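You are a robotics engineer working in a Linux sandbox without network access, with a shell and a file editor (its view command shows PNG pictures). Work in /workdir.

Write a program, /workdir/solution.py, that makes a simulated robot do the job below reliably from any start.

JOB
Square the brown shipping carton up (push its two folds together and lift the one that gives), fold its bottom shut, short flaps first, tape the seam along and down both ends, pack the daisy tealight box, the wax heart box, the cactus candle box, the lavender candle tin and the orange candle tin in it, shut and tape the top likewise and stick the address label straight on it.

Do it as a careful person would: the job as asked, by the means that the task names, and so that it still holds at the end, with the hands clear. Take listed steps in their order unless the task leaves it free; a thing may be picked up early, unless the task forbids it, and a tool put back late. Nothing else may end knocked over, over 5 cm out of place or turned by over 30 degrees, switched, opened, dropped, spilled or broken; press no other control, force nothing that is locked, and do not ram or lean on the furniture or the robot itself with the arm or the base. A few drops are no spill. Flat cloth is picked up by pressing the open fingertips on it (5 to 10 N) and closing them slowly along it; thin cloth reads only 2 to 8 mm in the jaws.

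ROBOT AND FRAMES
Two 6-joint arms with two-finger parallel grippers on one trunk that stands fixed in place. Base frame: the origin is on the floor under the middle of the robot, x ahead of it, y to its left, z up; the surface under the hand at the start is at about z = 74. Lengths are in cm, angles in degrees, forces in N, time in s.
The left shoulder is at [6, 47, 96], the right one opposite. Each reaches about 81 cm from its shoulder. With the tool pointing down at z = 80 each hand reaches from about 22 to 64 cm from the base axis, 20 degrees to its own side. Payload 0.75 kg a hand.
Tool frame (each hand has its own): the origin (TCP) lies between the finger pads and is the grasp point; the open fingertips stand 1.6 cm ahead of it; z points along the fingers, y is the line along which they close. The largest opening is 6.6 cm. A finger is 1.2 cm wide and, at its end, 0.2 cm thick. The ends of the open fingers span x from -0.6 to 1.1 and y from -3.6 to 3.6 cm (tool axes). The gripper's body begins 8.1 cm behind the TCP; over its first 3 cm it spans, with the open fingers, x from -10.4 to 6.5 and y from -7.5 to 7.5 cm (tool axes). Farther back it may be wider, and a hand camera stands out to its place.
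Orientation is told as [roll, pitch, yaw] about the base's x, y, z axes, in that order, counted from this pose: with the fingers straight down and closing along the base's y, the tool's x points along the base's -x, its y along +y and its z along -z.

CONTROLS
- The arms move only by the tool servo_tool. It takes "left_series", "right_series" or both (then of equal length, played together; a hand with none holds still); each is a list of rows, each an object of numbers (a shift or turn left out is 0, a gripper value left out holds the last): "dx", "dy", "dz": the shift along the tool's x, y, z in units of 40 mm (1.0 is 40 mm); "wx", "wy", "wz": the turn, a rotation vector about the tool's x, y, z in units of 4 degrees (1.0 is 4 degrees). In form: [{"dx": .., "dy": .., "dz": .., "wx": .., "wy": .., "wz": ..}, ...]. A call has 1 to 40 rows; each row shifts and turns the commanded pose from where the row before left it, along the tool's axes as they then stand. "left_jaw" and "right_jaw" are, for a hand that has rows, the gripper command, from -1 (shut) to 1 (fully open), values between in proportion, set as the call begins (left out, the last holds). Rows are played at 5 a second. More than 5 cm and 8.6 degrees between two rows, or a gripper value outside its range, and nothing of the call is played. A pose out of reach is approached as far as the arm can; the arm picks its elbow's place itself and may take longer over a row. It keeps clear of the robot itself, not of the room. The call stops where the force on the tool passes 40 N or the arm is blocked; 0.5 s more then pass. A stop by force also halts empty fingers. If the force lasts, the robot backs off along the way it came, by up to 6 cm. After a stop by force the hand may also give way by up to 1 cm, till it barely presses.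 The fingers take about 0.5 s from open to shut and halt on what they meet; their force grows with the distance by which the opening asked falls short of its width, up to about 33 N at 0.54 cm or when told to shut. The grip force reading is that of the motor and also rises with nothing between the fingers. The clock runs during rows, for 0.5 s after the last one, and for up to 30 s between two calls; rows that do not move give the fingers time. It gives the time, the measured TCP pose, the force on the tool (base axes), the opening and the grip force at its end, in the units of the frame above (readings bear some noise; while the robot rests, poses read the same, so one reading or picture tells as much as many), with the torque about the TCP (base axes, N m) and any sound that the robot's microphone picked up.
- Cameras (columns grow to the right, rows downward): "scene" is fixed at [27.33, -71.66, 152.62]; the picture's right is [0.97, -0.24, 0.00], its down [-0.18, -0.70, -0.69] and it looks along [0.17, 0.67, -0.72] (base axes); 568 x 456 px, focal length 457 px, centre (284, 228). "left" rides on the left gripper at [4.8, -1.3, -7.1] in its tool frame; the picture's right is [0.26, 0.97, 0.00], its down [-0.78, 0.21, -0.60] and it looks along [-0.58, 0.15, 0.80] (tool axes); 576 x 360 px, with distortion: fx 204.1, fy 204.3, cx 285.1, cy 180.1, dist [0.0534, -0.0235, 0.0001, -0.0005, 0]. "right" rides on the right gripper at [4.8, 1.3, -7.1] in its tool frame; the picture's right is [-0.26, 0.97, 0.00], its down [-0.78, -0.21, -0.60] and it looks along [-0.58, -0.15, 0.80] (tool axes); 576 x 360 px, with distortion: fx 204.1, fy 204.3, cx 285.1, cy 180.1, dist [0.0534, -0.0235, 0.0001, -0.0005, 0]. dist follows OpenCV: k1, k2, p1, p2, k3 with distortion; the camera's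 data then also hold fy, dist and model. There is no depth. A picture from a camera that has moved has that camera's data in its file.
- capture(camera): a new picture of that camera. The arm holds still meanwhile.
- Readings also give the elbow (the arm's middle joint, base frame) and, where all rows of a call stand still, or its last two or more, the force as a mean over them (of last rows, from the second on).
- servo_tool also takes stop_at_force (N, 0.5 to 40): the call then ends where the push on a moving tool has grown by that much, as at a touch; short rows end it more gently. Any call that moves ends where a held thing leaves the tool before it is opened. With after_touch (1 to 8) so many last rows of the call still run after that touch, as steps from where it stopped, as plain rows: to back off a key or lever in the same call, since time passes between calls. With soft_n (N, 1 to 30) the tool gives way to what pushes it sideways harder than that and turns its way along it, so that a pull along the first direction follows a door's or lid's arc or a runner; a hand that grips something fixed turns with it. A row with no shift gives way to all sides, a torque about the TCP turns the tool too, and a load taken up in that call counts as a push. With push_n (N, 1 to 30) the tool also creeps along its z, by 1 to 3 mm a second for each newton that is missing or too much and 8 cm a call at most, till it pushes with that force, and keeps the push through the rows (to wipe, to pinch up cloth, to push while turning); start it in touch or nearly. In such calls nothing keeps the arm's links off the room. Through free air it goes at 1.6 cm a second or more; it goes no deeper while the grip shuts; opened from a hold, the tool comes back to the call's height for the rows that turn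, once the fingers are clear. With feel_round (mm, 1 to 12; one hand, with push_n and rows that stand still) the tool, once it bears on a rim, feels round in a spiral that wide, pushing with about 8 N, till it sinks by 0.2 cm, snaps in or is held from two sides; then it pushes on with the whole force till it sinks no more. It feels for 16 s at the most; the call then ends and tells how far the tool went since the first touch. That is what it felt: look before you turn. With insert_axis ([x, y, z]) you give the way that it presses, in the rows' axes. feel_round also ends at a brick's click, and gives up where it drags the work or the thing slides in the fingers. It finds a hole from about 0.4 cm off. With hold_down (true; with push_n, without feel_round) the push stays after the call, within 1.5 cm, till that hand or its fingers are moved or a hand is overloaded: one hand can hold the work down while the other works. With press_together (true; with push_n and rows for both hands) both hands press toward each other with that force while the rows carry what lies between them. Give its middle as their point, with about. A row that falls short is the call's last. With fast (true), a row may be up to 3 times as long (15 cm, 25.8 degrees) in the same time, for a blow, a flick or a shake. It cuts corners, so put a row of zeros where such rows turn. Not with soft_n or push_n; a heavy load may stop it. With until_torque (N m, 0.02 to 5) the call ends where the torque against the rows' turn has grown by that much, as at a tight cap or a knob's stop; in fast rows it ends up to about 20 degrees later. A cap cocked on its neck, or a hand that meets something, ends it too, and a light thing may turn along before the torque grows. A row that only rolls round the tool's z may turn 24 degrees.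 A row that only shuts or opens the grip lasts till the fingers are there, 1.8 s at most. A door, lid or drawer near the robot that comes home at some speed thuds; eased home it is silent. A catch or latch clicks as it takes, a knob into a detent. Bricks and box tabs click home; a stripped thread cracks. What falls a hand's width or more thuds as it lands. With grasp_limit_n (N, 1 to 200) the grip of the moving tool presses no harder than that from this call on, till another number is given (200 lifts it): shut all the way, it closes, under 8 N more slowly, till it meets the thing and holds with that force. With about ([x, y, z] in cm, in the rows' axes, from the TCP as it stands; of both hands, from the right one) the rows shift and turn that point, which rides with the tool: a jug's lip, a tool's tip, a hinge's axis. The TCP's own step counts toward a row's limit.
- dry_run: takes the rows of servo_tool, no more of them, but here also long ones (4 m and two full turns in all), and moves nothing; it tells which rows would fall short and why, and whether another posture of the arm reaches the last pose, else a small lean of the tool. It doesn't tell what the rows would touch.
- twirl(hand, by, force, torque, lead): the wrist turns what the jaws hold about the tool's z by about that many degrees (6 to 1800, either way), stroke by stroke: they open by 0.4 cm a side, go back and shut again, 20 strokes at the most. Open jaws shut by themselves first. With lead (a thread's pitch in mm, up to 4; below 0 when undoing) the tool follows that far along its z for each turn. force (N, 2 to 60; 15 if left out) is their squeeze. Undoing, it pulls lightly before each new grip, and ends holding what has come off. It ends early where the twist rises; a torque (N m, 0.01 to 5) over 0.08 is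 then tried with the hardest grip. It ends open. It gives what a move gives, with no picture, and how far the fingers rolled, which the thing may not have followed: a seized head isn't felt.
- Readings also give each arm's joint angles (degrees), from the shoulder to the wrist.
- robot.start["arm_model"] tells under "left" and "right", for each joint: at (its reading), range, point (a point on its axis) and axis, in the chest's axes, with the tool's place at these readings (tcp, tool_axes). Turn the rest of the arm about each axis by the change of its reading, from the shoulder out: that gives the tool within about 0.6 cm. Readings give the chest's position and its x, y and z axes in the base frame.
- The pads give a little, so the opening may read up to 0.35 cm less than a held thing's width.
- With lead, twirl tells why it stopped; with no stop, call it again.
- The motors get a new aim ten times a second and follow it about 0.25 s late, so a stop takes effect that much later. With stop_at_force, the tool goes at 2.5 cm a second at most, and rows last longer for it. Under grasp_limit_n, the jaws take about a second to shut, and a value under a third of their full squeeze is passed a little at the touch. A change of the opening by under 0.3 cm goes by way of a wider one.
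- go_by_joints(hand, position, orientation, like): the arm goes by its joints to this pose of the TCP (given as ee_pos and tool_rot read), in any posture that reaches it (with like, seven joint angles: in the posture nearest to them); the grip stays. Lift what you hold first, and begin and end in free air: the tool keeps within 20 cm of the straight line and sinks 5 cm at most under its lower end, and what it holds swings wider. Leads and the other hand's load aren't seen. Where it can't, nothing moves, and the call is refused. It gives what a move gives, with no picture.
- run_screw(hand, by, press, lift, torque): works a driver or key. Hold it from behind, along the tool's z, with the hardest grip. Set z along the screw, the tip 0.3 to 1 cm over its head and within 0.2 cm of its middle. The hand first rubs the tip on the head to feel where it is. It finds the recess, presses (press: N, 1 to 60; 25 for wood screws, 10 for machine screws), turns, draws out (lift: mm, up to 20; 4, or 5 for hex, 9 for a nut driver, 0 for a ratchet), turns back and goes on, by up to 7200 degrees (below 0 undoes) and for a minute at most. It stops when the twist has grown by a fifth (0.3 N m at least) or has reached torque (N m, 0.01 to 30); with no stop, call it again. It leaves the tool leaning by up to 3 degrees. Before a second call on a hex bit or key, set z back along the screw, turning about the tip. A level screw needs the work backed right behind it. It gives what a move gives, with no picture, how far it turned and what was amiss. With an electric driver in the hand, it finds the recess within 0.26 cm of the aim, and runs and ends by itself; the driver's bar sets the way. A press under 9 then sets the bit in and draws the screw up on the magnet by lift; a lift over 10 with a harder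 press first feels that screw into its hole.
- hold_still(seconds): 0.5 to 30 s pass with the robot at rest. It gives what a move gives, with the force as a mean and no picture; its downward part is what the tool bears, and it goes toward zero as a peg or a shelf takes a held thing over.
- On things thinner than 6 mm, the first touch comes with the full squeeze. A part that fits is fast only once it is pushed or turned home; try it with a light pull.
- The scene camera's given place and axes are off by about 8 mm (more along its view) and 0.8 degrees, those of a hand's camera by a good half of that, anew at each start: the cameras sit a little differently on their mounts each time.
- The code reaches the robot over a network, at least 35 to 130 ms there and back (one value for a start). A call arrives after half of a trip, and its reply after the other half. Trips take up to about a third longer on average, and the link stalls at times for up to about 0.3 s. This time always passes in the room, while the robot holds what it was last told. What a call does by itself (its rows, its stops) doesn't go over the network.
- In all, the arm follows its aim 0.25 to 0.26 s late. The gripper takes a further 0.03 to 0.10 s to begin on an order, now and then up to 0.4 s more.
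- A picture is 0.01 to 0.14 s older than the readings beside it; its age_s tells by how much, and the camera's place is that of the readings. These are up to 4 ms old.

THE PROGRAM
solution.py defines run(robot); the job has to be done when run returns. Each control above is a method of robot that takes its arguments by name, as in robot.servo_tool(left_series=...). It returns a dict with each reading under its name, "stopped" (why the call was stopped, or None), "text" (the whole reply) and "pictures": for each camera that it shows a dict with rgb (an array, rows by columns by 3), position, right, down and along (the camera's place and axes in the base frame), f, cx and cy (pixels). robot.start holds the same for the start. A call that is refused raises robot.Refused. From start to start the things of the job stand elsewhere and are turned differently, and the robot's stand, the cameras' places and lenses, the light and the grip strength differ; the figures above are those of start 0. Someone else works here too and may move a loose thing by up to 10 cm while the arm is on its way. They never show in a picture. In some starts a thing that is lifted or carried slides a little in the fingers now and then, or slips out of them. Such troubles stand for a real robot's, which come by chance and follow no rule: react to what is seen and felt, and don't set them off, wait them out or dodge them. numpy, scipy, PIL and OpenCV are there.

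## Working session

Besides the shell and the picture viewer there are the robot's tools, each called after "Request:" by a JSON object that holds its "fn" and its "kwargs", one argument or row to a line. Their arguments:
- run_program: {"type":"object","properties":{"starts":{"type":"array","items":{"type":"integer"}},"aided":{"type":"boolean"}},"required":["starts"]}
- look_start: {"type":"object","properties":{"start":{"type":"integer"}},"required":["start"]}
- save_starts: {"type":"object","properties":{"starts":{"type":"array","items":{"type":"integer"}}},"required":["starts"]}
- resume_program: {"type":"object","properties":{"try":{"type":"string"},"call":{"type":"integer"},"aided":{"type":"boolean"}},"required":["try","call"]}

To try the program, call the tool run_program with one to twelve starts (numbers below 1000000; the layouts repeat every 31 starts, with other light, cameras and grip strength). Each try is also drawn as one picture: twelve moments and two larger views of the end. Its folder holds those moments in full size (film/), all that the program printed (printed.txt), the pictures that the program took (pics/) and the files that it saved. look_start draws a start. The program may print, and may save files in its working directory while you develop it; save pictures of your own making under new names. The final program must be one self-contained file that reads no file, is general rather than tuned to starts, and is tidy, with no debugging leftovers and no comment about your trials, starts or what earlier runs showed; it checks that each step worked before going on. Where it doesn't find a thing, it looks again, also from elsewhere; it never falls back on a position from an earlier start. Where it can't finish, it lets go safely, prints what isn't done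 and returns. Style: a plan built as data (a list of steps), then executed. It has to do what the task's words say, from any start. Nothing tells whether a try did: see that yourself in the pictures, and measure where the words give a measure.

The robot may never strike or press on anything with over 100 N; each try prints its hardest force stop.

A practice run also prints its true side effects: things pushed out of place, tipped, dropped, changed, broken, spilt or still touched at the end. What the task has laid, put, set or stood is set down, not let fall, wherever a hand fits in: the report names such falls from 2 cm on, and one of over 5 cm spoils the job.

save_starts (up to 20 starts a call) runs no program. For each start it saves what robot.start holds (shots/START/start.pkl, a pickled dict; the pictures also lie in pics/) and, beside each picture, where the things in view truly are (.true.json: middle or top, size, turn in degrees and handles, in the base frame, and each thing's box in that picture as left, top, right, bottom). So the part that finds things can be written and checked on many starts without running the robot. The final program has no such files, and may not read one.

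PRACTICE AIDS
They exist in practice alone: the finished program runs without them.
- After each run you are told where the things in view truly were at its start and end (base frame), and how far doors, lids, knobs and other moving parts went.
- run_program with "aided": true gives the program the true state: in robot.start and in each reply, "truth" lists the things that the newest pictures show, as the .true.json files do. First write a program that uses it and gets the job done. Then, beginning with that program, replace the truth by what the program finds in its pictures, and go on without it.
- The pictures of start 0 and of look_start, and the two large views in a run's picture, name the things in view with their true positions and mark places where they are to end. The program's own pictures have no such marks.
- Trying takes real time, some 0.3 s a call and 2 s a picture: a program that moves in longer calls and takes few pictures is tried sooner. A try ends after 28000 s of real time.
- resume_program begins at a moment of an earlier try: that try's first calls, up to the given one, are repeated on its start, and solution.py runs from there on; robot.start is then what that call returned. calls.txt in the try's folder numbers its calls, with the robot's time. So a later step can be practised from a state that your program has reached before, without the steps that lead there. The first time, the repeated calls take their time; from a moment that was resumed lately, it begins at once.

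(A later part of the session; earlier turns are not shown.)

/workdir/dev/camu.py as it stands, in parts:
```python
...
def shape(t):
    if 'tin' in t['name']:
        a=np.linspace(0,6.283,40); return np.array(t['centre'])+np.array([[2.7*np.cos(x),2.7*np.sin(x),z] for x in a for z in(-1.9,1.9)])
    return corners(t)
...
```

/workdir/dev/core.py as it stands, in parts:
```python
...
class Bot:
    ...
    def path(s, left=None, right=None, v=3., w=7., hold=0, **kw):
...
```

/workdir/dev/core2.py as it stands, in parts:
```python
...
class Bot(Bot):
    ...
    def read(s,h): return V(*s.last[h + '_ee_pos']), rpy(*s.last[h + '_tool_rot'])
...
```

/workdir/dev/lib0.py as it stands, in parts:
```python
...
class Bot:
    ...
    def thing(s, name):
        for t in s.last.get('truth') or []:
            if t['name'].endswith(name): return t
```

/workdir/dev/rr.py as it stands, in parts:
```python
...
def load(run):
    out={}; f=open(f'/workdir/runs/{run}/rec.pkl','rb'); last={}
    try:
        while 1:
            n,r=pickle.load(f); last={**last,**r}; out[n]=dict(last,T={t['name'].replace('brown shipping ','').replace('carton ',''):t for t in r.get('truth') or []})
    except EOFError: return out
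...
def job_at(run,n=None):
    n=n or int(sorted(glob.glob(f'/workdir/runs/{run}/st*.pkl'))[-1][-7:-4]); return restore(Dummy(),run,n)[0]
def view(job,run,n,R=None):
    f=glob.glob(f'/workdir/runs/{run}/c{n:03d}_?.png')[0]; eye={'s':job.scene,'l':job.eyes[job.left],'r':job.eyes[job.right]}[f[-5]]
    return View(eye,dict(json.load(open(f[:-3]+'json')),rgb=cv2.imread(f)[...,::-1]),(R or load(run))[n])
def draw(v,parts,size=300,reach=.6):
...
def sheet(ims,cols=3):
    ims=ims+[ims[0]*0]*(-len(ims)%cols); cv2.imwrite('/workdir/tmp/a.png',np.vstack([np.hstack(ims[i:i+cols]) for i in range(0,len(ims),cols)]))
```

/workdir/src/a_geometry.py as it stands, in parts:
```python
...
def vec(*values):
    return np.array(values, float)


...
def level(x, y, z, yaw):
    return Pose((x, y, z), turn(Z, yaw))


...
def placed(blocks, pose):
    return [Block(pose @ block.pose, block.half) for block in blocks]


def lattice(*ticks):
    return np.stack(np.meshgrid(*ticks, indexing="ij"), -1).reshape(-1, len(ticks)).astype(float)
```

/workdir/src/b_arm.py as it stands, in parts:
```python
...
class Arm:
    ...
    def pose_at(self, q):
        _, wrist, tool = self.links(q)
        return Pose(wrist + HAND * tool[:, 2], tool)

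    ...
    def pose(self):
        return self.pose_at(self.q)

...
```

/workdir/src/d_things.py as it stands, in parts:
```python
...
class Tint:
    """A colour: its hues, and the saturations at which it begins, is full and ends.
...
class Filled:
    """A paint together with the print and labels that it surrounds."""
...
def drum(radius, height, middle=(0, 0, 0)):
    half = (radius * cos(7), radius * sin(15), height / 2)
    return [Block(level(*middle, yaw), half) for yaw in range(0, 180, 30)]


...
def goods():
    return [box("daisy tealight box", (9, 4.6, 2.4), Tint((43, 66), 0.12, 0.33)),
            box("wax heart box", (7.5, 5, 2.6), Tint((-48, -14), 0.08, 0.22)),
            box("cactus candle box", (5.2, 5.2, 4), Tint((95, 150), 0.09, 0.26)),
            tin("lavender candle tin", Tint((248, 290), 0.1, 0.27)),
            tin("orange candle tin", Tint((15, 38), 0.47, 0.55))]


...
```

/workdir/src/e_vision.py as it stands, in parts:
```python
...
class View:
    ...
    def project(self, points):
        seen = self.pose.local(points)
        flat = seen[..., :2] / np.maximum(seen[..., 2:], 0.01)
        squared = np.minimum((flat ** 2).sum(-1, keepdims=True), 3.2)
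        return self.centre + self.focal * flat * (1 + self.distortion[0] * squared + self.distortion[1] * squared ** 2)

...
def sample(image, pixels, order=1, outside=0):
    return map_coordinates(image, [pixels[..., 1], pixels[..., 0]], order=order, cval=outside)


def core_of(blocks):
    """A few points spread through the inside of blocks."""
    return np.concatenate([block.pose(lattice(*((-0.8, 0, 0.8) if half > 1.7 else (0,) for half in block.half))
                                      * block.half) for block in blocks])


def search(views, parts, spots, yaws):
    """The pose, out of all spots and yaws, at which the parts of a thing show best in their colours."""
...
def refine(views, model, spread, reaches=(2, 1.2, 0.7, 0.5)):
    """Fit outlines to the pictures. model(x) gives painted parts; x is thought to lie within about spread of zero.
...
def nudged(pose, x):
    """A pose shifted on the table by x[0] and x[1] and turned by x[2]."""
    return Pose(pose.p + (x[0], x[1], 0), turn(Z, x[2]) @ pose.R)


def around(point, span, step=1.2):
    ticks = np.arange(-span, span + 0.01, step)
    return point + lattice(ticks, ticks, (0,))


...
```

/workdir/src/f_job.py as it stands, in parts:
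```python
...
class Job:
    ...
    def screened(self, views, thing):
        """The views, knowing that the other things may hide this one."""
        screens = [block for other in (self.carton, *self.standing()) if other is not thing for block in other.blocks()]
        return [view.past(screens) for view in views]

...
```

View /workdir/tmp/a.png

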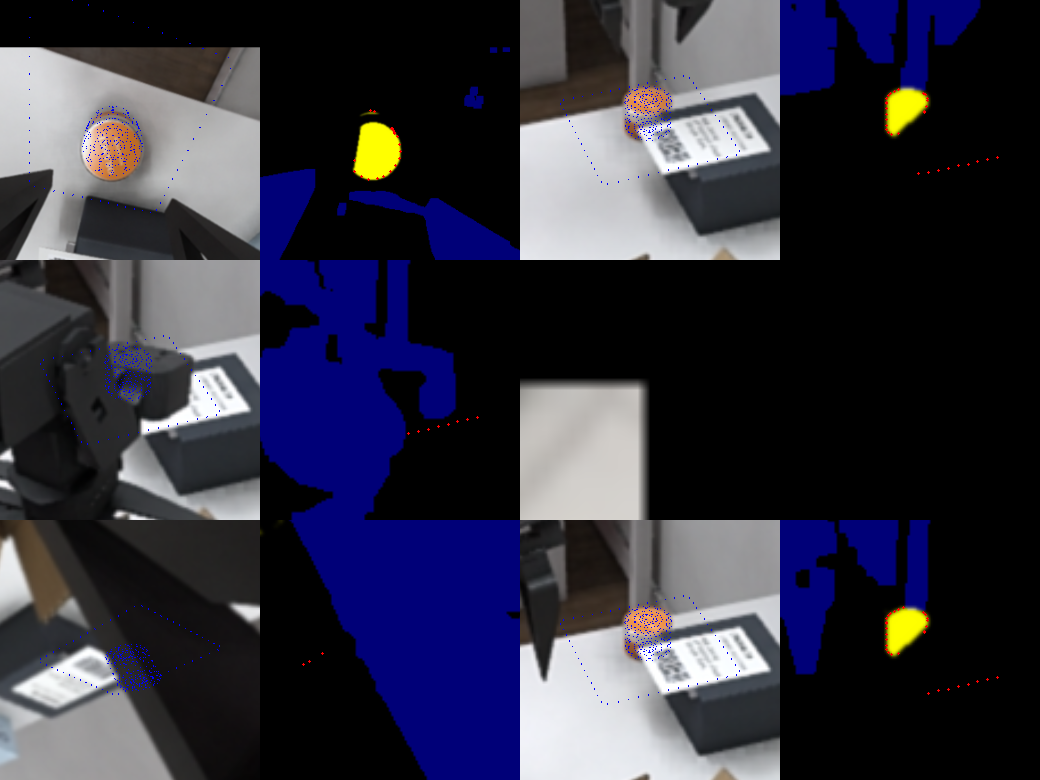

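```bash
cd /workdir; cat > tmp/t.py <<'EOF'
exec(open('/workdir/dev/rr.py').read())
log=lambda *a:None
data=[]
for run in sorted(glob.glob('/workdir/runs/07[89]*')+glob.glob('/workdir/runs/080*')):
    run=os.path.basename(run); R=load(run)
    sts=sorted(int(f[-7:-4]) for f in glob.glob(f'/workdir/runs/{run}/st*.pkl'))
    job=job_at(run,sts[3]); T0={}
    for n in range(sts[3]+1): T0.update(R[n]['T'])
    off=np.median([g.pose.p-T0[g.name]['centre'] for g in job.goods],0)*(1,1,0)
    job=job_at(run,sts[-1])
    for f in sorted(glob.glob(f'/workdir/runs/{run}/c???_[lr].png')):
        n=int(f[-9:-6]); arm=job.left if f[-5]=='l' else job.right
        tool=arm.pose_at(np.delete(R[n][f'{arm.name}_joint angles'],2)+arm.zero_error)
        for k,g in enumerate(job.goods):
            t=R[n]['T'].get(g.name)
            if t and t['centre'][2]<76.3 and np.linalg.norm(tool.p-off-t['centre']-9.5*Z)<2.2:
                data.append((run,n,k,vec(*t['centre'])+off,t['yaw'],max(s for s in sts if s<=n)))
pickle.dump(data,open('/workdir/tmp/hover.pkl','wb')); print(len(data),np.bincount([d[2] for d in data]))
ims=[]
for run,n,k,c,yaw,s in data:
    if k==4:
        job=job_at(run,s); v=view(job,run,n)
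        P=c+lattice(np.linspace(-2,2,21),np.linspace(-2,2,21),(1.9,)); P=P[np.linalg.norm((P-c)[:,:2],axis=1)<2.1]; px=v.project(P)
        h,sa,va=(sample(a,px,0) for a in(v.hue,v.saturation,v.value)); w=sa<.45
        print(run,n,'hue',np.percentile(h,(5,50,95)).round(),'sat',np.percentile(sa,(5,50,95)),'val',np.percentile(va,(5,50,95)),'weak',w.mean().round(2),*((np.percentile(h[w],(5,95)).round(),np.percentile(va[w],(5,))) if w.any() else ()))
        ims.append(draw(v,[(placed(b,level(*c,0)),p) for b,p in job.goods[k].parts],size=110))
sheet(ims,6)
EOF
python3 tmp/t.py
```

```text
196 [37 39 39 46 35]
078_start34 482 hue [25. 27. 28.] sat [0.42 0.73 0.8 ] val [1.02 1.11 1.18] weak 0.07 [24. 26.] [1.04]
078_start34 496 hue [25. 27. 28.] sat [0.43 0.75 0.79] val [0.92 0.96 1.01] weak 0.06 [24. 26.] [0.96]
078_start35 464 hue [24. 27. 28.] sat [0.4  0.72 0.73] val [1.03 1.11 1.17] weak 0.07 [22. 29.] [1.03]
078_start35 477 hue [26. 27. 28.] sat [0.48 0.76 0.78] val [0.94 0.98 1.04] weak 0.04 [26. 27.] [1.01]
078_start36 516 hue [ 0. 26. 27.] sat [0.   0.71 0.73] val [0.   1.07 1.15] weak 0.22 [ 0. 25.] [0.]
078_start36 530 hue [25. 27. 28.] sat [0.43 0.75 0.79] val [1.   1.05 1.09] weak 0.06 [24. 26.] [1.04]
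078_start37 453 hue [26. 28. 28.] sat [0.45 0.74 0.81] val [0.92 0.99 1.07] weak 0.05 [26. 28.] [0.96]
078_start37 467 hue [27. 29. 29.] sat [0.39 0.73 0.75] val [0.98 1.03 1.06] weak 0.07 [27. 30.] [1.]
078_start39 461 hue [26. 27. 28.] sat [0.43 0.73 0.8 ] val [1.01 1.05 1.14] weak 0.06 [24. 26.] [1.03]
078_start39 475 hue [26. 28. 30.] sat [0.33 0.74 0.77] val [0.92 1.06 1.08] weak 0.1 [24. 32.] [0.75]
078_start43 438 hue [27. 29. 29.] sat [0.45 0.75 0.8 ] val [0.94 0.97 0.99] weak 0.05 [27. 32.] [0.96]
078_start43 452 hue [27. 29. 29.] sat [0.44 0.75 0.77] val [1.   1.05 1.08] weak 0.06 [26. 30.] [1.01]
079_start36 477 hue [ 0. 26. 27.] sat [0.   0.72 0.73] val [0.   1.17 1.22] weak 0.25 [ 0. 25.] [0.]
079_start36 491 hue [26. 28. 28.] sat [0.44 0.76 0.78] val [0.99 1.04 1.08] weak 0.05 [24. 27.] [1.02]
079_start37 414 hue [26. 28. 28.] sat [0.45 0.74 0.81] val [0.92 0.99 1.07] weak 0.05 [26. 29.] [0.97]
079_start37 428 hue [27. 28. 29.] sat [0.39 0.73 0.76] val [0.98 1.02 1.05] weak 0.08 [26. 29.] [1.02]
079_start44 479 hue [26. 27. 28.] sat [0.48 0.74 0.81] val [1.   1.05 1.14] weak 0.04 [26. 27.] [1.03]
079_start44 493 hue [26. 27. 28.] sat [0.44 0.77 0.79] val [0.97 1.01 1.07] weak 0.05 [25. 27.] [1.]
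079_start47 453 hue [25. 27. 28.] sat [0.45 0.76 0.81] val [0.92 0.96 1.01] weak 0.05 [24. 26.] [0.94]
079_start47 467 hue [26. 27. 28.] sat [0.42 0.75 0.77] val [0.99 1.04 1.07] weak 0.06 [26. 35.] [1.02]
080_start38 474 hue [27. 29. 34.] sat [0.27 0.62 0.78] val [1.01 1.04 1.04] weak 0.28 [28. 39.] [1.01]
080_start38 488 hue [26. 27. 28.] sat [0.45 0.76 0.78] val [0.94 0.99 1.06] weak 0.05 [25. 26.] [0.95]
080_start41 548 hue [23. 26. 27.] sat [0.25 0.61 0.78] val [0.88 0.97 1.11] weak 0.26 [23. 28.] [0.97]
080_start41 566 hue [23. 27. 28.] sat [0.24 0.62 0.77] val [0.88 0.97 1.11] weak 0.27 [23. 35.] [0.99]
080_start41 584 hue [23. 27. 28.] sat [0.29 0.64 0.79] val [0.87 0.95 1.1 ] weak 0.22 [23. 28.] [0.98]
080_start45 498 hue [26. 27. 28.] sat [0.44 0.75 0.8 ] val [0.89 0.93 1.  ] weak 0.05 [25. 27.] [0.9]
080_start45 512 hue [26. 28. 29.] sat [0.42 0.75 0.77] val [1.   1.05 1.1 ] weak 0.07 [25. 30.] [1.02]
080_start46 615 hue [25. 27. 28.] sat [0.44 0.76 0.81] val [0.93 0.97 1.04] weak 0.06 [24. 26.] [0.93]
080_start46 628 hue [25. 27. 28.] sat [0.41 0.76 0.78] val [0.96 1.01 1.07] weak 0.07 [23. 26.] [1.01]
080_start48 489 hue [25. 27. 27.] sat [0.39 0.73 0.74] val [0.93 1.05 1.09] weak 0.08 [23. 25.] [1.01]
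080_start48 502 hue [25. 27. 28.] sat [0.43 0.76 0.78] val [0.98 1.03 1.08] weak 0.06 [24. 26.] [1.02]
080_start49 505 hue [26. 27. 28.] sat [0.44 0.74 0.81] val [0.93 0.98 1.03] weak 0.05 [26. 27.] [0.97]
080_start49 518 hue [27. 28. 29.] sat [0.44 0.75 0.78] val [0.97 1.03 1.08] weak 0.05 [26. 30.] [0.95]
080_start50 473 hue [26. 27. 28.] sat [0.48 0.77 0.81] val [0.9  0.95 1.02] weak 0.04 [26. 27.] [0.95]
080_start50 486 hue [26. 27. 28.] sat [0.45 0.76 0.78] val [0.92 0.95 1.02] weak 0.05 [24. 26.] [0.9]
```

View /workdir/tmp/a.png

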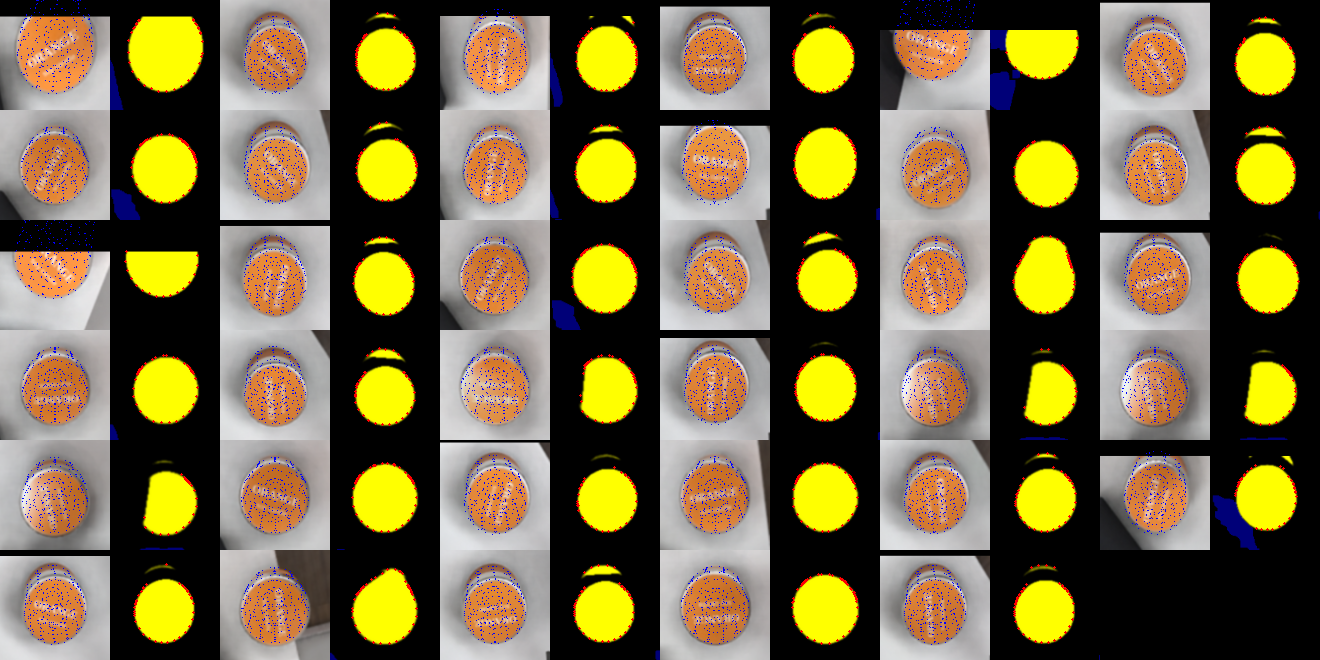

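```bash
cd /workdir; cat > tmp/t.py <<'EOF'
exec(open('/workdir/dev/rr.py').read())
log=lambda *a:None
data=pickle.load(open('/workdir/tmp/hover.pkl','rb'))
def fit_thing(views, thing, rough):
    x, doubt, matched = refine(views, lambda x: [(placed(blocks, nudged(rough, x)), paint) for blocks, paint in thing.parts],
                               (2, 2, 15 * (len(thing.yaws) > 1)), REACH)
    pose = nudged(rough, x)
    votes = [np.array([view.votes(paint, pose(core_of(blocks))) for view in views]) for blocks, paint in thing.parts]
    shown = np.mean([(part > 0).any(0).sum() / max(part.any(0).sum(), 0.6 * part.shape[1]) for part in votes])
    return matched*(doubt[:2].max() < 0.35 and shown > 0.7),pose
def orange(view):
    deep=np.float32(Tint((15, 38), 0.47, 0.55)(view))
    return np.maximum(deep, Tint((15,30.5),0.1,0.2)(view)*(view.value>0.85)*(cv2.dilate(deep,np.ones((25,25)))>0.9))
rng=np.random.default_rng(0); out=[]; RR={}
for run,n,k,c,yaw,s in data:
    job=job_at(run,s); RR.setdefault(run,None); RR[run]=RR[run] or load(run); v=view(job,run,n,RR[run]); g=job.goods[k]
    exp=level(*(c+rng.normal(size=3)*(.35,.35,0)),yaw+rng.normal()*2 if k<3 else 0); vs=job.screened([v],g); row=[]
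    def err(f): return np.linalg.norm((f[1].p-c)[:2]) if f[0]>.45 else -1
    for variant in range(2):
        if variant and k==4: g.parts=[(g.parts[0][0],Filled(orange))]
        REACH=(2,1.2,.7,.5)
        a=fit_thing(vs,g,search(vs,g.parts,around(exp.p,3.6),g.yaws)); b=fit_thing(vs,g,exp)
        REACH=(1.2,.7,.5); b2=fit_thing(vs,g,exp)
        row+=[err(a),err(max(a,b,key=lambda f:f[0])),err(max(a,b2,key=lambda f:f[0])),err(b2),b2[0]]
    out.append(row)
    if max(row[:4]+row[5:9])>.6 or min(row)<0: print(run,n,k,np.round(row,2))
out=np.array(out); print(np.sqrt((np.where(out<0,0,out)**2).mean(0)))
EOF
python3 tmp/t.py
```

```text
078_start34 407 2 [0.64 0.64 0.36 0.36 0.72 0.64 0.64 0.36 0.36 0.72]
078_start36 516 4 [-1.   -1.   -1.   -1.    0.    0.04  0.04  0.04  0.04  1.  ]
078_start43 364 2 [0.63 0.08 0.08 0.08 0.75 0.63 0.08 0.08 0.08 0.75]
079_start36 477 4 [-1. -1. -1. -1.  0. -1. -1. -1. -1.  0.]
080_start38 474 4 [0.74 0.74 0.74 0.74 0.66 0.32 0.32 0.32 0.32 1.  ]
080_start41 548 4 [2.45 2.2  2.14 2.14 0.73 0.85 0.85 0.85 0.84 0.83]
080_start41 566 4 [2.52 2.33 2.52 0.3  0.47 0.9  0.9  0.9  0.89 0.81]
080_start41 584 4 [1.98 1.98 1.91 1.91 0.65 0.75 0.75 0.75 0.74 0.83]
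[0.36 0.34 0.34 0.29 0.93 0.23 0.22 0.22 0.22 0.95]
```

```bash
cd /workdir; python3 - <<'EOF'
s=open('tmp/t.py').read()
a=s.index("    for variant in range(2)")
s=s[:a].replace("    job=job_at(run,s); RR","    if k<3: continue\n    job=job_at(run,s); RR")+'''    base=g.parts[0]; REACH=(2,1.2,.7,.5)
    for paint in (base[1],Filled(orange) if k==4 else base[1]):
      for lid in (0,1):
        g.parts=[(base[0],paint)]+[(drum(2.45,.1,(0,0,1.85)),paint)]*lid
        a=fit_thing(vs,g,search(vs,g.parts,around(exp.p,3.6),g.yaws))
        row+=[err(a),a[0]]
    out.append(row)
    if max(row[::2])>.5 or min(row)<0: print(run,n,k,np.round(row,2))
out=np.array(out); print(np.sqrt((np.where(out<0,0,out)**2).mean(0)))
'''
open('tmp/t.py','w').write(s)
EOF
python3 tmp/t.py
```

```text
078_start36 516 4 [-1.    0.    0.15  1.    0.04  1.    0.02  0.87]
078_start43 394 3 [0.51 1.   0.5  0.89 0.51 1.   0.5  0.89]
078_start43 438 4 [0.59 1.   0.38 0.89 0.45 0.92 0.37 0.91]
079_start36 477 4 [-1.    0.    0.2   1.   -1.    0.    0.04  0.97]
080_start38 474 4 [0.75 0.66 0.13 0.57 0.32 1.   0.15 0.93]
080_start41 548 4 [2.5  0.6  0.23 0.56 0.85 0.83 0.23 0.74]
080_start41 566 4 [2.51 0.58 0.23 0.54 0.89 0.81 0.22 0.69]
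080_start41 584 4 [1.97 0.64 1.54 0.52 0.74 0.83 0.25 0.9 ]
[0.5  0.88 0.25 0.88 0.25 0.91 0.2  0.89]
```

```bash
cd /workdir; cat src/h_tape.py src/j_plan.py
```

```text
# ---------------------------------------------------------------------------------------------------------------------
# Taping
# ---------------------------------------------------------------------------------------------------------------------

ROLLER, ROLLER_RADIUS = vec(23.55, -3.35, 0), 1.1
GUN_WEIGHT, GUN_MIDDLE = 2.8, vec(11.5, 1.5, 0)
GUN_BALLS = np.array([(x, 0, 0, 1.7) for x in (-4.5, -2, 0.5, 3, 5.5)]
                     + [(13.2 + 3 * cos(angle), 2.55 + 3 * sin(angle), 0, 3.2) for angle in range(0, 360, 45)]
                     + [(x, y, 1.6 * side, 1.4) for side in SIDES for x, y in (ROLLER[:2], (21.5, -1.8), (19, -1.5))])
GUN_HANG = Pose((4.7, -0.1, -0.95), axes_along(vec(sin(51), 0, -cos(51)), -Y))  # sunk until its handle meets the hand
GRIP_STIFFNESS = 0.7  # N m per degree

GUN_CANT = 3.5  # sideways, so that the push on the roller keeps the handle against the hand
GUN_DRIFT = (-0.6, -1.45, -1.7)  # how far beside the seam the roller is aimed for that: first end, top, second end

# The tape's way. For each point: x and z on the carton, the way that the surface faces there, the gun's lean, and the
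# forces that press the roller on and pull it along.
BEFORE_THE_FIRST_END = (-END - 2.5, 2.2, -90, -55)
ON_THE_FIRST_END = (-END, 0.7, -90, -58, 4, 0)
UP_THE_FIRST_END = [(-END, 2, -90, -60, 4, 2), (-END, 4.3, -90, -58, 4, 1.5), (-END, TOP + 1.2, -90, -50, 3, 2),
                    (-11.8, TOP + 0.3, 0, -36, 0, 2.5), (-11.6, TOP, 0, -22, 7, 2)]
ALONG_THE_SEAM = [(x, TOP, 0, -15, 9, 0.7) for x in (-8.6, -5.3, -2, 1.2, 4.4, 7.6, 10.6)]
ROUND_THE_SECOND_END = [(11.2, TOP, 0, 0, 6, 0.7), (11.6, TOP, 0, 30, 3, 0.7), (END + 0.3, TOP, 45, 44, 0, 1),
                        (END + 0.4, 3.8, 90, 57, 0, 0), (END + 0.3, 2.6, 90, 66, 0, 0)]
ON_THE_SECOND_END = (END, 2.6, 90, 66, 5, 0)
DOWN_THE_SECOND_END = (END, 1.1, 90, 65, 6.5, 0.7)
CUTTING_LEANS = (-40, -48, -52, -56, -60)


def roller_at(carton, grip, x, z, facing, lean, push=0.0, pull=0.0):
    """The waypoint at which the gun's roller bears on the carton."""
    outward, onward = carton.R @ turn(Y, facing)[:, 2], carton.R @ turn(Y, facing)[:, 0]
    axes = carton.R @ turn(Y, lean) @ turn(X, -GUN_CANT) @ np.c_[-Z, -X, Y]
    gun = Pose(carton(x, np.interp(facing, (-90, 0, 90), GUN_DRIFT), z) + ROLLER_RADIUS * outward - axes @ ROLLER, axes)
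    tool, force = gun @ grip, pull * onward - push * outward
    moment = np.cross(gun(ROLLER) - tool.p, force) / 100
    return Press(Pose(tool.p, turn(axes[:, 2], moment @ axes[:, 2] / GRIP_STIFFNESS) @ tool.R), force + GUN_WEIGHT * Z,
                 moment + np.cross(gun(GUN_MIDDLE) - tool.p, GUN_WEIGHT * Z) / 100)


def way_to_handle(gun, tilt, swing):
    """Tool poses from above the lying gun down to its handle. Going up, they tilt so that the gun stays about level."""
    return [gun.pose @ Pose((4.5, 0, height - 0.7), turn(Z, swing) @ turn(Y, -tilt - 1.7 * height) @ turn(X, 180))
            for height in (10, 4, 0)]


def take_gun(job):
    body, right, gun = job.body, job.right, job.gun

    def merit(slant):
        places, attitudes = map(np.array, zip(*((pose.p, pose.R) for pose in way_to_handle(gun, *slant))))
        ease = body.ease(right, places, attitudes, job.obstacles(gun, TABLE_TOP), 5)[0]
        return min(ease.min(), 0.8) + min(slant[0] / 50, slant[0] / 15 - 0.4) - abs(slant[1]) / 25

    slant = max(lattice(range(-10, 36, 5), range(-15, 16, 5)), key=merit)
    log('   gun tilt', slant, round(merit(slant) - slant[0] / 50 + abs(slant[1]) / 25, 1))
    hover_over(job, right, gun, way_to_handle(gun, *slant)[0], 5)
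    above, near, grasp = way = way_to_handle(gun, *slant)
    body.settle(right, near)
    job.confirm(gun, right)
    body.settle(right, grasp, 0.3)
    body.set_jaws(right, 0, 0.6)
    if not 1.7 < body.width(right) < 2.7:
        body.set_jaws(right, 5)
        raise Trouble("the hand has missed the tape gun's handle")
    job.held[right] = gun
    job.homes.setdefault(gun, way)
    right.load = np.c_[GUN_HANG.local(GUN_BALLS[:, :3]), GUN_BALLS[:, 3]]
    body.move(right, near, above)
    dbg(job, ('hang',), False)
    for limit in (14, 200):  # a light grip lets the gun sink until its handle rests against the hand
        body.set_jaws(right, 0, 1, grasp_limit_n=limit)
        dbg(job, ('hang',), False)
    right.opening = body.width(right)
    body.anchor(right)


def gun_in_hand(job, views):
    """The tool's pose on the gun, if the pictures show it hanging as it should."""
    tool = job.body.tool(job.right)

    def grip(x):
        return GUN_HANG @ Pose(x[:3], from_rotvec(x[3:]))

    def model(x):
        return [(placed(blocks, tool @ grip(x).inverse()), paint) for blocks, paint in job.gun.parts]

    x, d, matched = refine([view.past(job.carton.blocks()) for view in views], model, (0.4, 0.1, 0.4, 1, 5, 1),
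                           (1.5, 1, 0.6, 0.4))
    log('   in hand', x, d, round(matched, 2))
    return grip(x) if matched > 0.18 and abs(x[4]) < 8 else None


def bring_gun_up(job):
    """Bring the gun before the carton's first end; returns the tool's pose on it."""
    body, right = job.body, job.right
    body.travel(right, roller_at(job.carton.pose, GUN_HANG, *BEFORE_THE_FIRST_END).pose, job.obstacles())
    views = job.look(job.left, right)
    job.carton = find_carton(views, job.carton) or job.carton
    if grip := gun_in_hand(job, views):
        return grip
    raise Trouble("the tape gun sits askew in the hand")


class Strip:
    """A strip of tape that is being laid. Tape that comes off the roll is heard to rip, about every 2.6 cm."""

    def __init__(self, job, grip):
        self.job, self.grip, self.point, self.harder = job, grip, BEFORE_THE_FIRST_END, 0.0

    def roll(self, *points):
        """Tells whether tape has come off the roll on the way."""
        body, right, roller = self.job.body, self.job.right, self.grip.local(ROLLER)
        self.point = points[-1]
        body.move(right, *(roller_at(self.job.carton.pose, self.grip, *place, push + self.harder * (push > 3), pull)
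                           for *place, push, pull in points), speed=3, turn_rate=15)
        dbg(self.job, ('tape', self.grip, (*self.point, self.harder)), False)
        if "snap" in body.heard and self.point != DOWN_THE_SECOND_END:
            raise Trouble("the tape has parted")
        if np.linalg.norm(body.tool(right)(roller) - right.pose(roller)) > 3.2:
            raise Trouble("the tape gun has not followed the carton")
        return "rip" in body.heard

    def land(self, point):
        for self.harder in (0, 1.3, 2.6, 4):
            if self.roll(point):
                return True
        return False

    def run(self, points):
        silent = 0
        for point in points:
            silent = 0 if self.roll(point) else silent + 1
            self.harder = min(self.harder + 1.5 * silent, 3)
            if silent == 3:
                raise Trouble("the tape does not take on the seam")

    def cut(self):
        """Tip the gun back until its blade parts the tape."""
        body, (x, z, facing, *_) = self.job.body, self.point
        for push, lean in itertools.product((4.5, 7), CUTTING_LEANS):
            if "snap" in body.heard:
                return
            point = (x, z, facing, facing + lean, push + self.harder / 2, 1)
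            body.move(self.job.right, roller_at(self.job.carton.pose, self.grip, *point), speed=3, turn_rate=15)
            dbg(self.job, ('tape', self.grip, point), False)
        raise Trouble("the blade does not cut the tape")

    def finish(self):
        """Cut the tape, wherever the gun is, and lift the gun clear of the carton."""
        body, (x, z, facing, *_) = self.job.body, self.point
        if body.width(self.job.right) < 1:
            return
        if facing >= 0:
            self.cut()
        out = x + 2 * sin(facing)
        way = [(out, z + 0.5 + 2 * cos(facing), facing, max(facing - 52, -55)), (out, 9, facing, 20 * sin(facing))]
        body.move(self.job.right, *(roller_at(self.job.carton.pose, self.grip, *point) for point in way))
        body.anchor(self.job.right)


def hold_beside_seam(job):
    """Shift the left hand out of the gun's way, to hold the carton down beside the seam."""
    body, left, pose = job.body, job.left, job.carton.pose
    gun_lane = Block(pose @ Pose((10, 6, 30)), (40, 10, 24))
    spot = pose(4, -6.3, TOP)
    ease, q = body.ease(left, touching(spot + 1.5 * Z, Z, ATTITUDES), ATTITUDES, job.obstacles() + [gun_lane], SHUT)
    axes = ATTITUDES[(np.minimum(ease, 1) - np.abs(q - left.q).max(1) / 150).argmax()]
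    log('   beside', ease.max().round(1), angle_between(axes, left.pose.R).round())
    body.move(left, left.pose.shifted(2.5 * Z))
    body.anchor(left)
    body.set_jaws(left, SHUT)
    body.settle(left, touch(spot + 1.5 * Z, Z, axes).pose, 0.4)
    body.move(left, touch(spot, Z, axes), touch(spot, Z, axes, 13), speed=2)


def tape_seam(job):
    """One strip of tape: up the first end, along the seam, down the second end, and cut."""
    take_gun(job)
    strip = Strip(job, bring_gun_up(job))
    try:
        job.body.settle(job.right, roller_at(job.carton.pose, strip.grip, -END - 1.5, *ON_THE_FIRST_END[1:4]).pose, 0.3)
        dbg(job, ('tape', strip.grip, 'ready'))
        if not strip.land(ON_THE_FIRST_END):
            raise Trouble("the tape does not take on the end wall")
        strip.roll(*UP_THE_FIRST_END)
        strip.harder = 0
        strip.run(ALONG_THE_SEAM[:3])
        hold_beside_seam(job)
        strip.run(ALONG_THE_SEAM[3:])
        strip.roll(*ROUND_THE_SECOND_END)
        strip.land(ON_THE_SECOND_END)
        strip.roll(DOWN_THE_SECOND_END)
        dbg(job, 'far wall')
    finally:
        strip.finish()
        job.body.move(job.left, job.left.pose.shifted(8 * Z))
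        job.body.anchor(job.left)


def put_back(job, arm):
    """Set what a hand holds down where it was picked up."""
    way = job.homes[job.held[arm]]
    job.body.travel(arm, way[0], job.obstacles())
    job.body.move(arm, *way[1:], speed=4)
    release(job, arm, *way[-2::-1])


def return_gun(job):
    """Lay the gun down where it lay at first, also if it has been lost on the way."""
    for _ in range(3):
        if job.right in job.held:
            put_back(job, job.right)
        job.find(job.gun, job.look(job.right))
        if np.linalg.norm(way_to_handle(job.gun, 0, 0)[-1].p - job.homes[job.gun][-1].p) < 3:
            return
        take_gun(job)
    raise Trouble("the tape gun does not stay in its place")


TAPE_ENDS = [(lattice((side * END,), (0,), (3.8, 3, 2.2, 1.4)), side * X) for side in SIDES]  # points and normal
TAPE_SEAM = [(lattice(side * np.linspace(1, 11, 6), (0,), (TOP,)), Z) for side in SIDES]


def taped(views, carton, points, normal):
    """For points on the line of the seam, whether some view shows another colour there than on either side."""
    strips = carton(points[:, None] + np.outer((-1.2, 0, 1.2, -5, -4, 4, 5), Y))
    contrast = np.zeros(len(points))
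    for view in views:
        if unit(carton.local(view.pose.p) - points.mean(0)) @ normal > 0.2:
            pixels = view.project(strips)
            colours = sample(view.saturation, pixels, 0) * np.exp(1j * np.radians(sample(view.hue, pixels, 0)))
            apart = np.abs(colours[:, :3].mean(1, keepdims=True) - colours[:, 3:]).min(1)
            contrast = np.maximum(contrast, apart * ~sample(view.hidden, pixels, 0, 1).any(1))
    log('   taped', contrast) if contrast.min() < 0.06 < contrast.max() * 2 else None
    return contrast > 0.04


def check_tape(job):
    """See that the tape lies along the seam and down both ends."""
    job.carton, views = replace(job.carton, upper=CLOSED), []
    for swerve in (0, 50, 50):
        for arm in job.body.arms:
            job.face(arm, job.carton.pose(-arm.sign * END, 0, 3), 14, swerve, 2 * job.carton.pose.R @ vec(-arm.sign, 0, 1))
        views += job.look(*job.body.arms)
        job.carton = find_carton(views, job.carton) or job.carton
        if all([taped(views, job.carton.pose, *line).mean() > 0.7 for line in TAPE_ENDS + TAPE_SEAM]):
            job.carton = replace(job.carton, taped=True)
            return
    raise Trouble("the tape does not lie all along the seam and down both ends")


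# ---------------------------------------------------------------------------------------------------------------------
# The plan
# ---------------------------------------------------------------------------------------------------------------------

@dataclass
class Step:
    what: str
    action: object
    arguments: tuple = ()
    back: int = 0  # how many of the steps before it have to be done again after a trouble


def clear_hands(job):
    job.rest(job.left, job.right)


PLAN = [
    Step("calibrate the arms on the flat carton", learn_arms),
    Step("find the things on the table", survey_table),
    Step("make room for the carton", make_room),
    Step("lay the flat carton within reach", slide_flat_carton, back=1),
    Step("square the carton up", square_up, back=2),
    Step("stand the carton bottom up", stand_bottom_up, back=3),
    Step("fold the bottom's short flaps", fold_short_flaps, (148,)),
    Step("fold the bottom's long flaps", fold_long_flaps),
    Step("tape the bottom", tape_seam, back=1),
    Step("put the tape gun back", return_gun),
    Step("check the bottom's tape", check_tape, back=3),
    Step("turn the carton upright", turn_upright),
    Step("open the top wide", open_wide),
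    Step("pack the daisy tealight box", pack, (0, Berth((1.5, -2.8), (2.8, -2.8), (9.5, -3), -90, (17,)))),
    Step("pack the wax heart box", pack, (1, Berth((-1.5, -2.8), (-2.8, -2.8), (-9.5, -3), -90, (17,)))),
    Step("pack the cactus candle box", pack, (2, Berth((-1.5, -4.4), (-1.5, -5), (-1.5, -5), -90, (18,)))),
    Step("pack the lavender candle tin", pack, (3, Berth((-1.6, 4.5), (-1.6, 5.1), (-1.6, 5.1), 90, (18,)))),
    Step("pack the orange candle tin", pack, (4, Berth((3.2, 0.6), (1.9, 0.5), (1.6, 0.7), 90, (7, 14)))),
    Step("bring the carton back to its working place", bring_to, (WORKING_PLACE,)),
    Step("fold the top's short flaps", fold_short_flaps, (141,)),
    Step("fold the top's long flaps", fold_long_flaps),
    Step("tape the top", tape_seam, back=1),
    Step("put the tape gun back", return_gun),
    Step("check the top's tape", check_tape, back=3),
    Step("take the address label", take_label),
    Step("lay the address label on the carton", lay_label, back=1),
    Step("press the address label on", press_label),
    Step("take the hands clear", clear_hands),
]


TRIES = 4
ESCAPES = unit(lattice((-1, 0, 1), (-1, 0, 1), (0.3, 1.2, 4)))


def part_hands(job):
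    """If the carton is caught between the hands, ease them apart."""
    body = job.body
    if job.carton and not job.held and all(body.clearance(arm, arm.q[None], job.carton.blocks(), arm.opening)[0] < 1
                                           for arm in body.arms):
        apart = 2 * unit((job.left.pose.p - job.right.pose.p) * (1, 1, 0))
        body.together({arm: arm.pose.shifted(-arm.sign * apart) for arm in body.arms}, speed=1.5)


def back_off(job, arm):
    """Take a hand out into free air, each time in the direction that gains the most room."""
    body, obstacles = job.body, job.obstacles()
    for _ in range(5):
        if body.clearance(arm, arm.q[None], obstacles, arm.opening)[0] > 2:
            break
        q, stretch = arm.solve(arm.pose.p + ESCAPES[:, None] * vec(1.5, 3, 4.5)[:, None], arm.pose.R)
        room = body.clearance(arm, q.reshape(-1, 6), obstacles, arm.opening).reshape(stretch.shape)
        beyond = (stretch > REACH - 0.1) | ((q < JOINT_LOW) | (q > JOINT_HIGH)).any(-1)
        merit = (np.minimum(room, 3) - 20 * beyond).mean(1) + ESCAPES[:, 2]
        body.move(arm, arm.pose.shifted(4.5 * ESCAPES[merit.argmax()]))
    body.anchor(arm)


def let_go(job, arm):
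    """Set down what a hand holds, unless it has slipped out. The sticky label is kept."""
    thing = job.held.get(arm, job.label)
    if thing is job.label:
        return
    try:
        if job.body.width(arm) > 1:
            put_back(job, arm)
    finally:
        if job.body.width(arm) <= 1:
            thing.pose = level(*arm.pose.p[:2], TABLE + thing.height, thing.pose.yaw)
            release(job, arm, arm.pose)


def take_stock(job):
    if job.calibrated:
        job.survey_carton()
        survey_table(job)


def attempt(job, what, action, *arguments):
    """Tells whether an action has worked."""
    try:
        action(job, *arguments)
    except (Trouble, job.body.robot.Refused) as trouble:
        print(f"Could not {what}: {trouble}.")
        dbg(job, ('trouble', trouble))
        return False
    return True


def recover(job):
    attempt(job, "let go of the carton", part_hands)
    job.carton = job.carton and job.carton.released()
    for action in (back_off, let_go):
        for arm in (job.right, job.left):
            attempt(job, f"free the {arm.name} hand", action, arm)
    attempt(job, "see how things stand", take_stock)


def execute(job, plan, index=0):
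    """Carry out the steps; returns those that are not done."""
    troubles = [0] * len(plan)
    while index < len(plan) and max(troubles) < TRIES:
        step = plan[index]
        if attempt(job, step.what, step.action, *step.arguments):
            index += 1
            dbg(job, ('mark', index), False)
        else:
            troubles[index] += 1
            index -= step.back
            recover(job)
    return plan[index:]


def run(robot):
    job = Job(robot)
    undone = execute(job, PLAN)
    if undone:
        for arm in list(job.held):
            attempt(job, f"set the {job.held[arm].name} down", put_back, arm)
        attempt(job, "take the hands clear", clear_hands)
        print("Not done: " + "; ".join(step.what for step in undone) + ".")
    else:
        print("The carton is packed, taped and labelled.")
```

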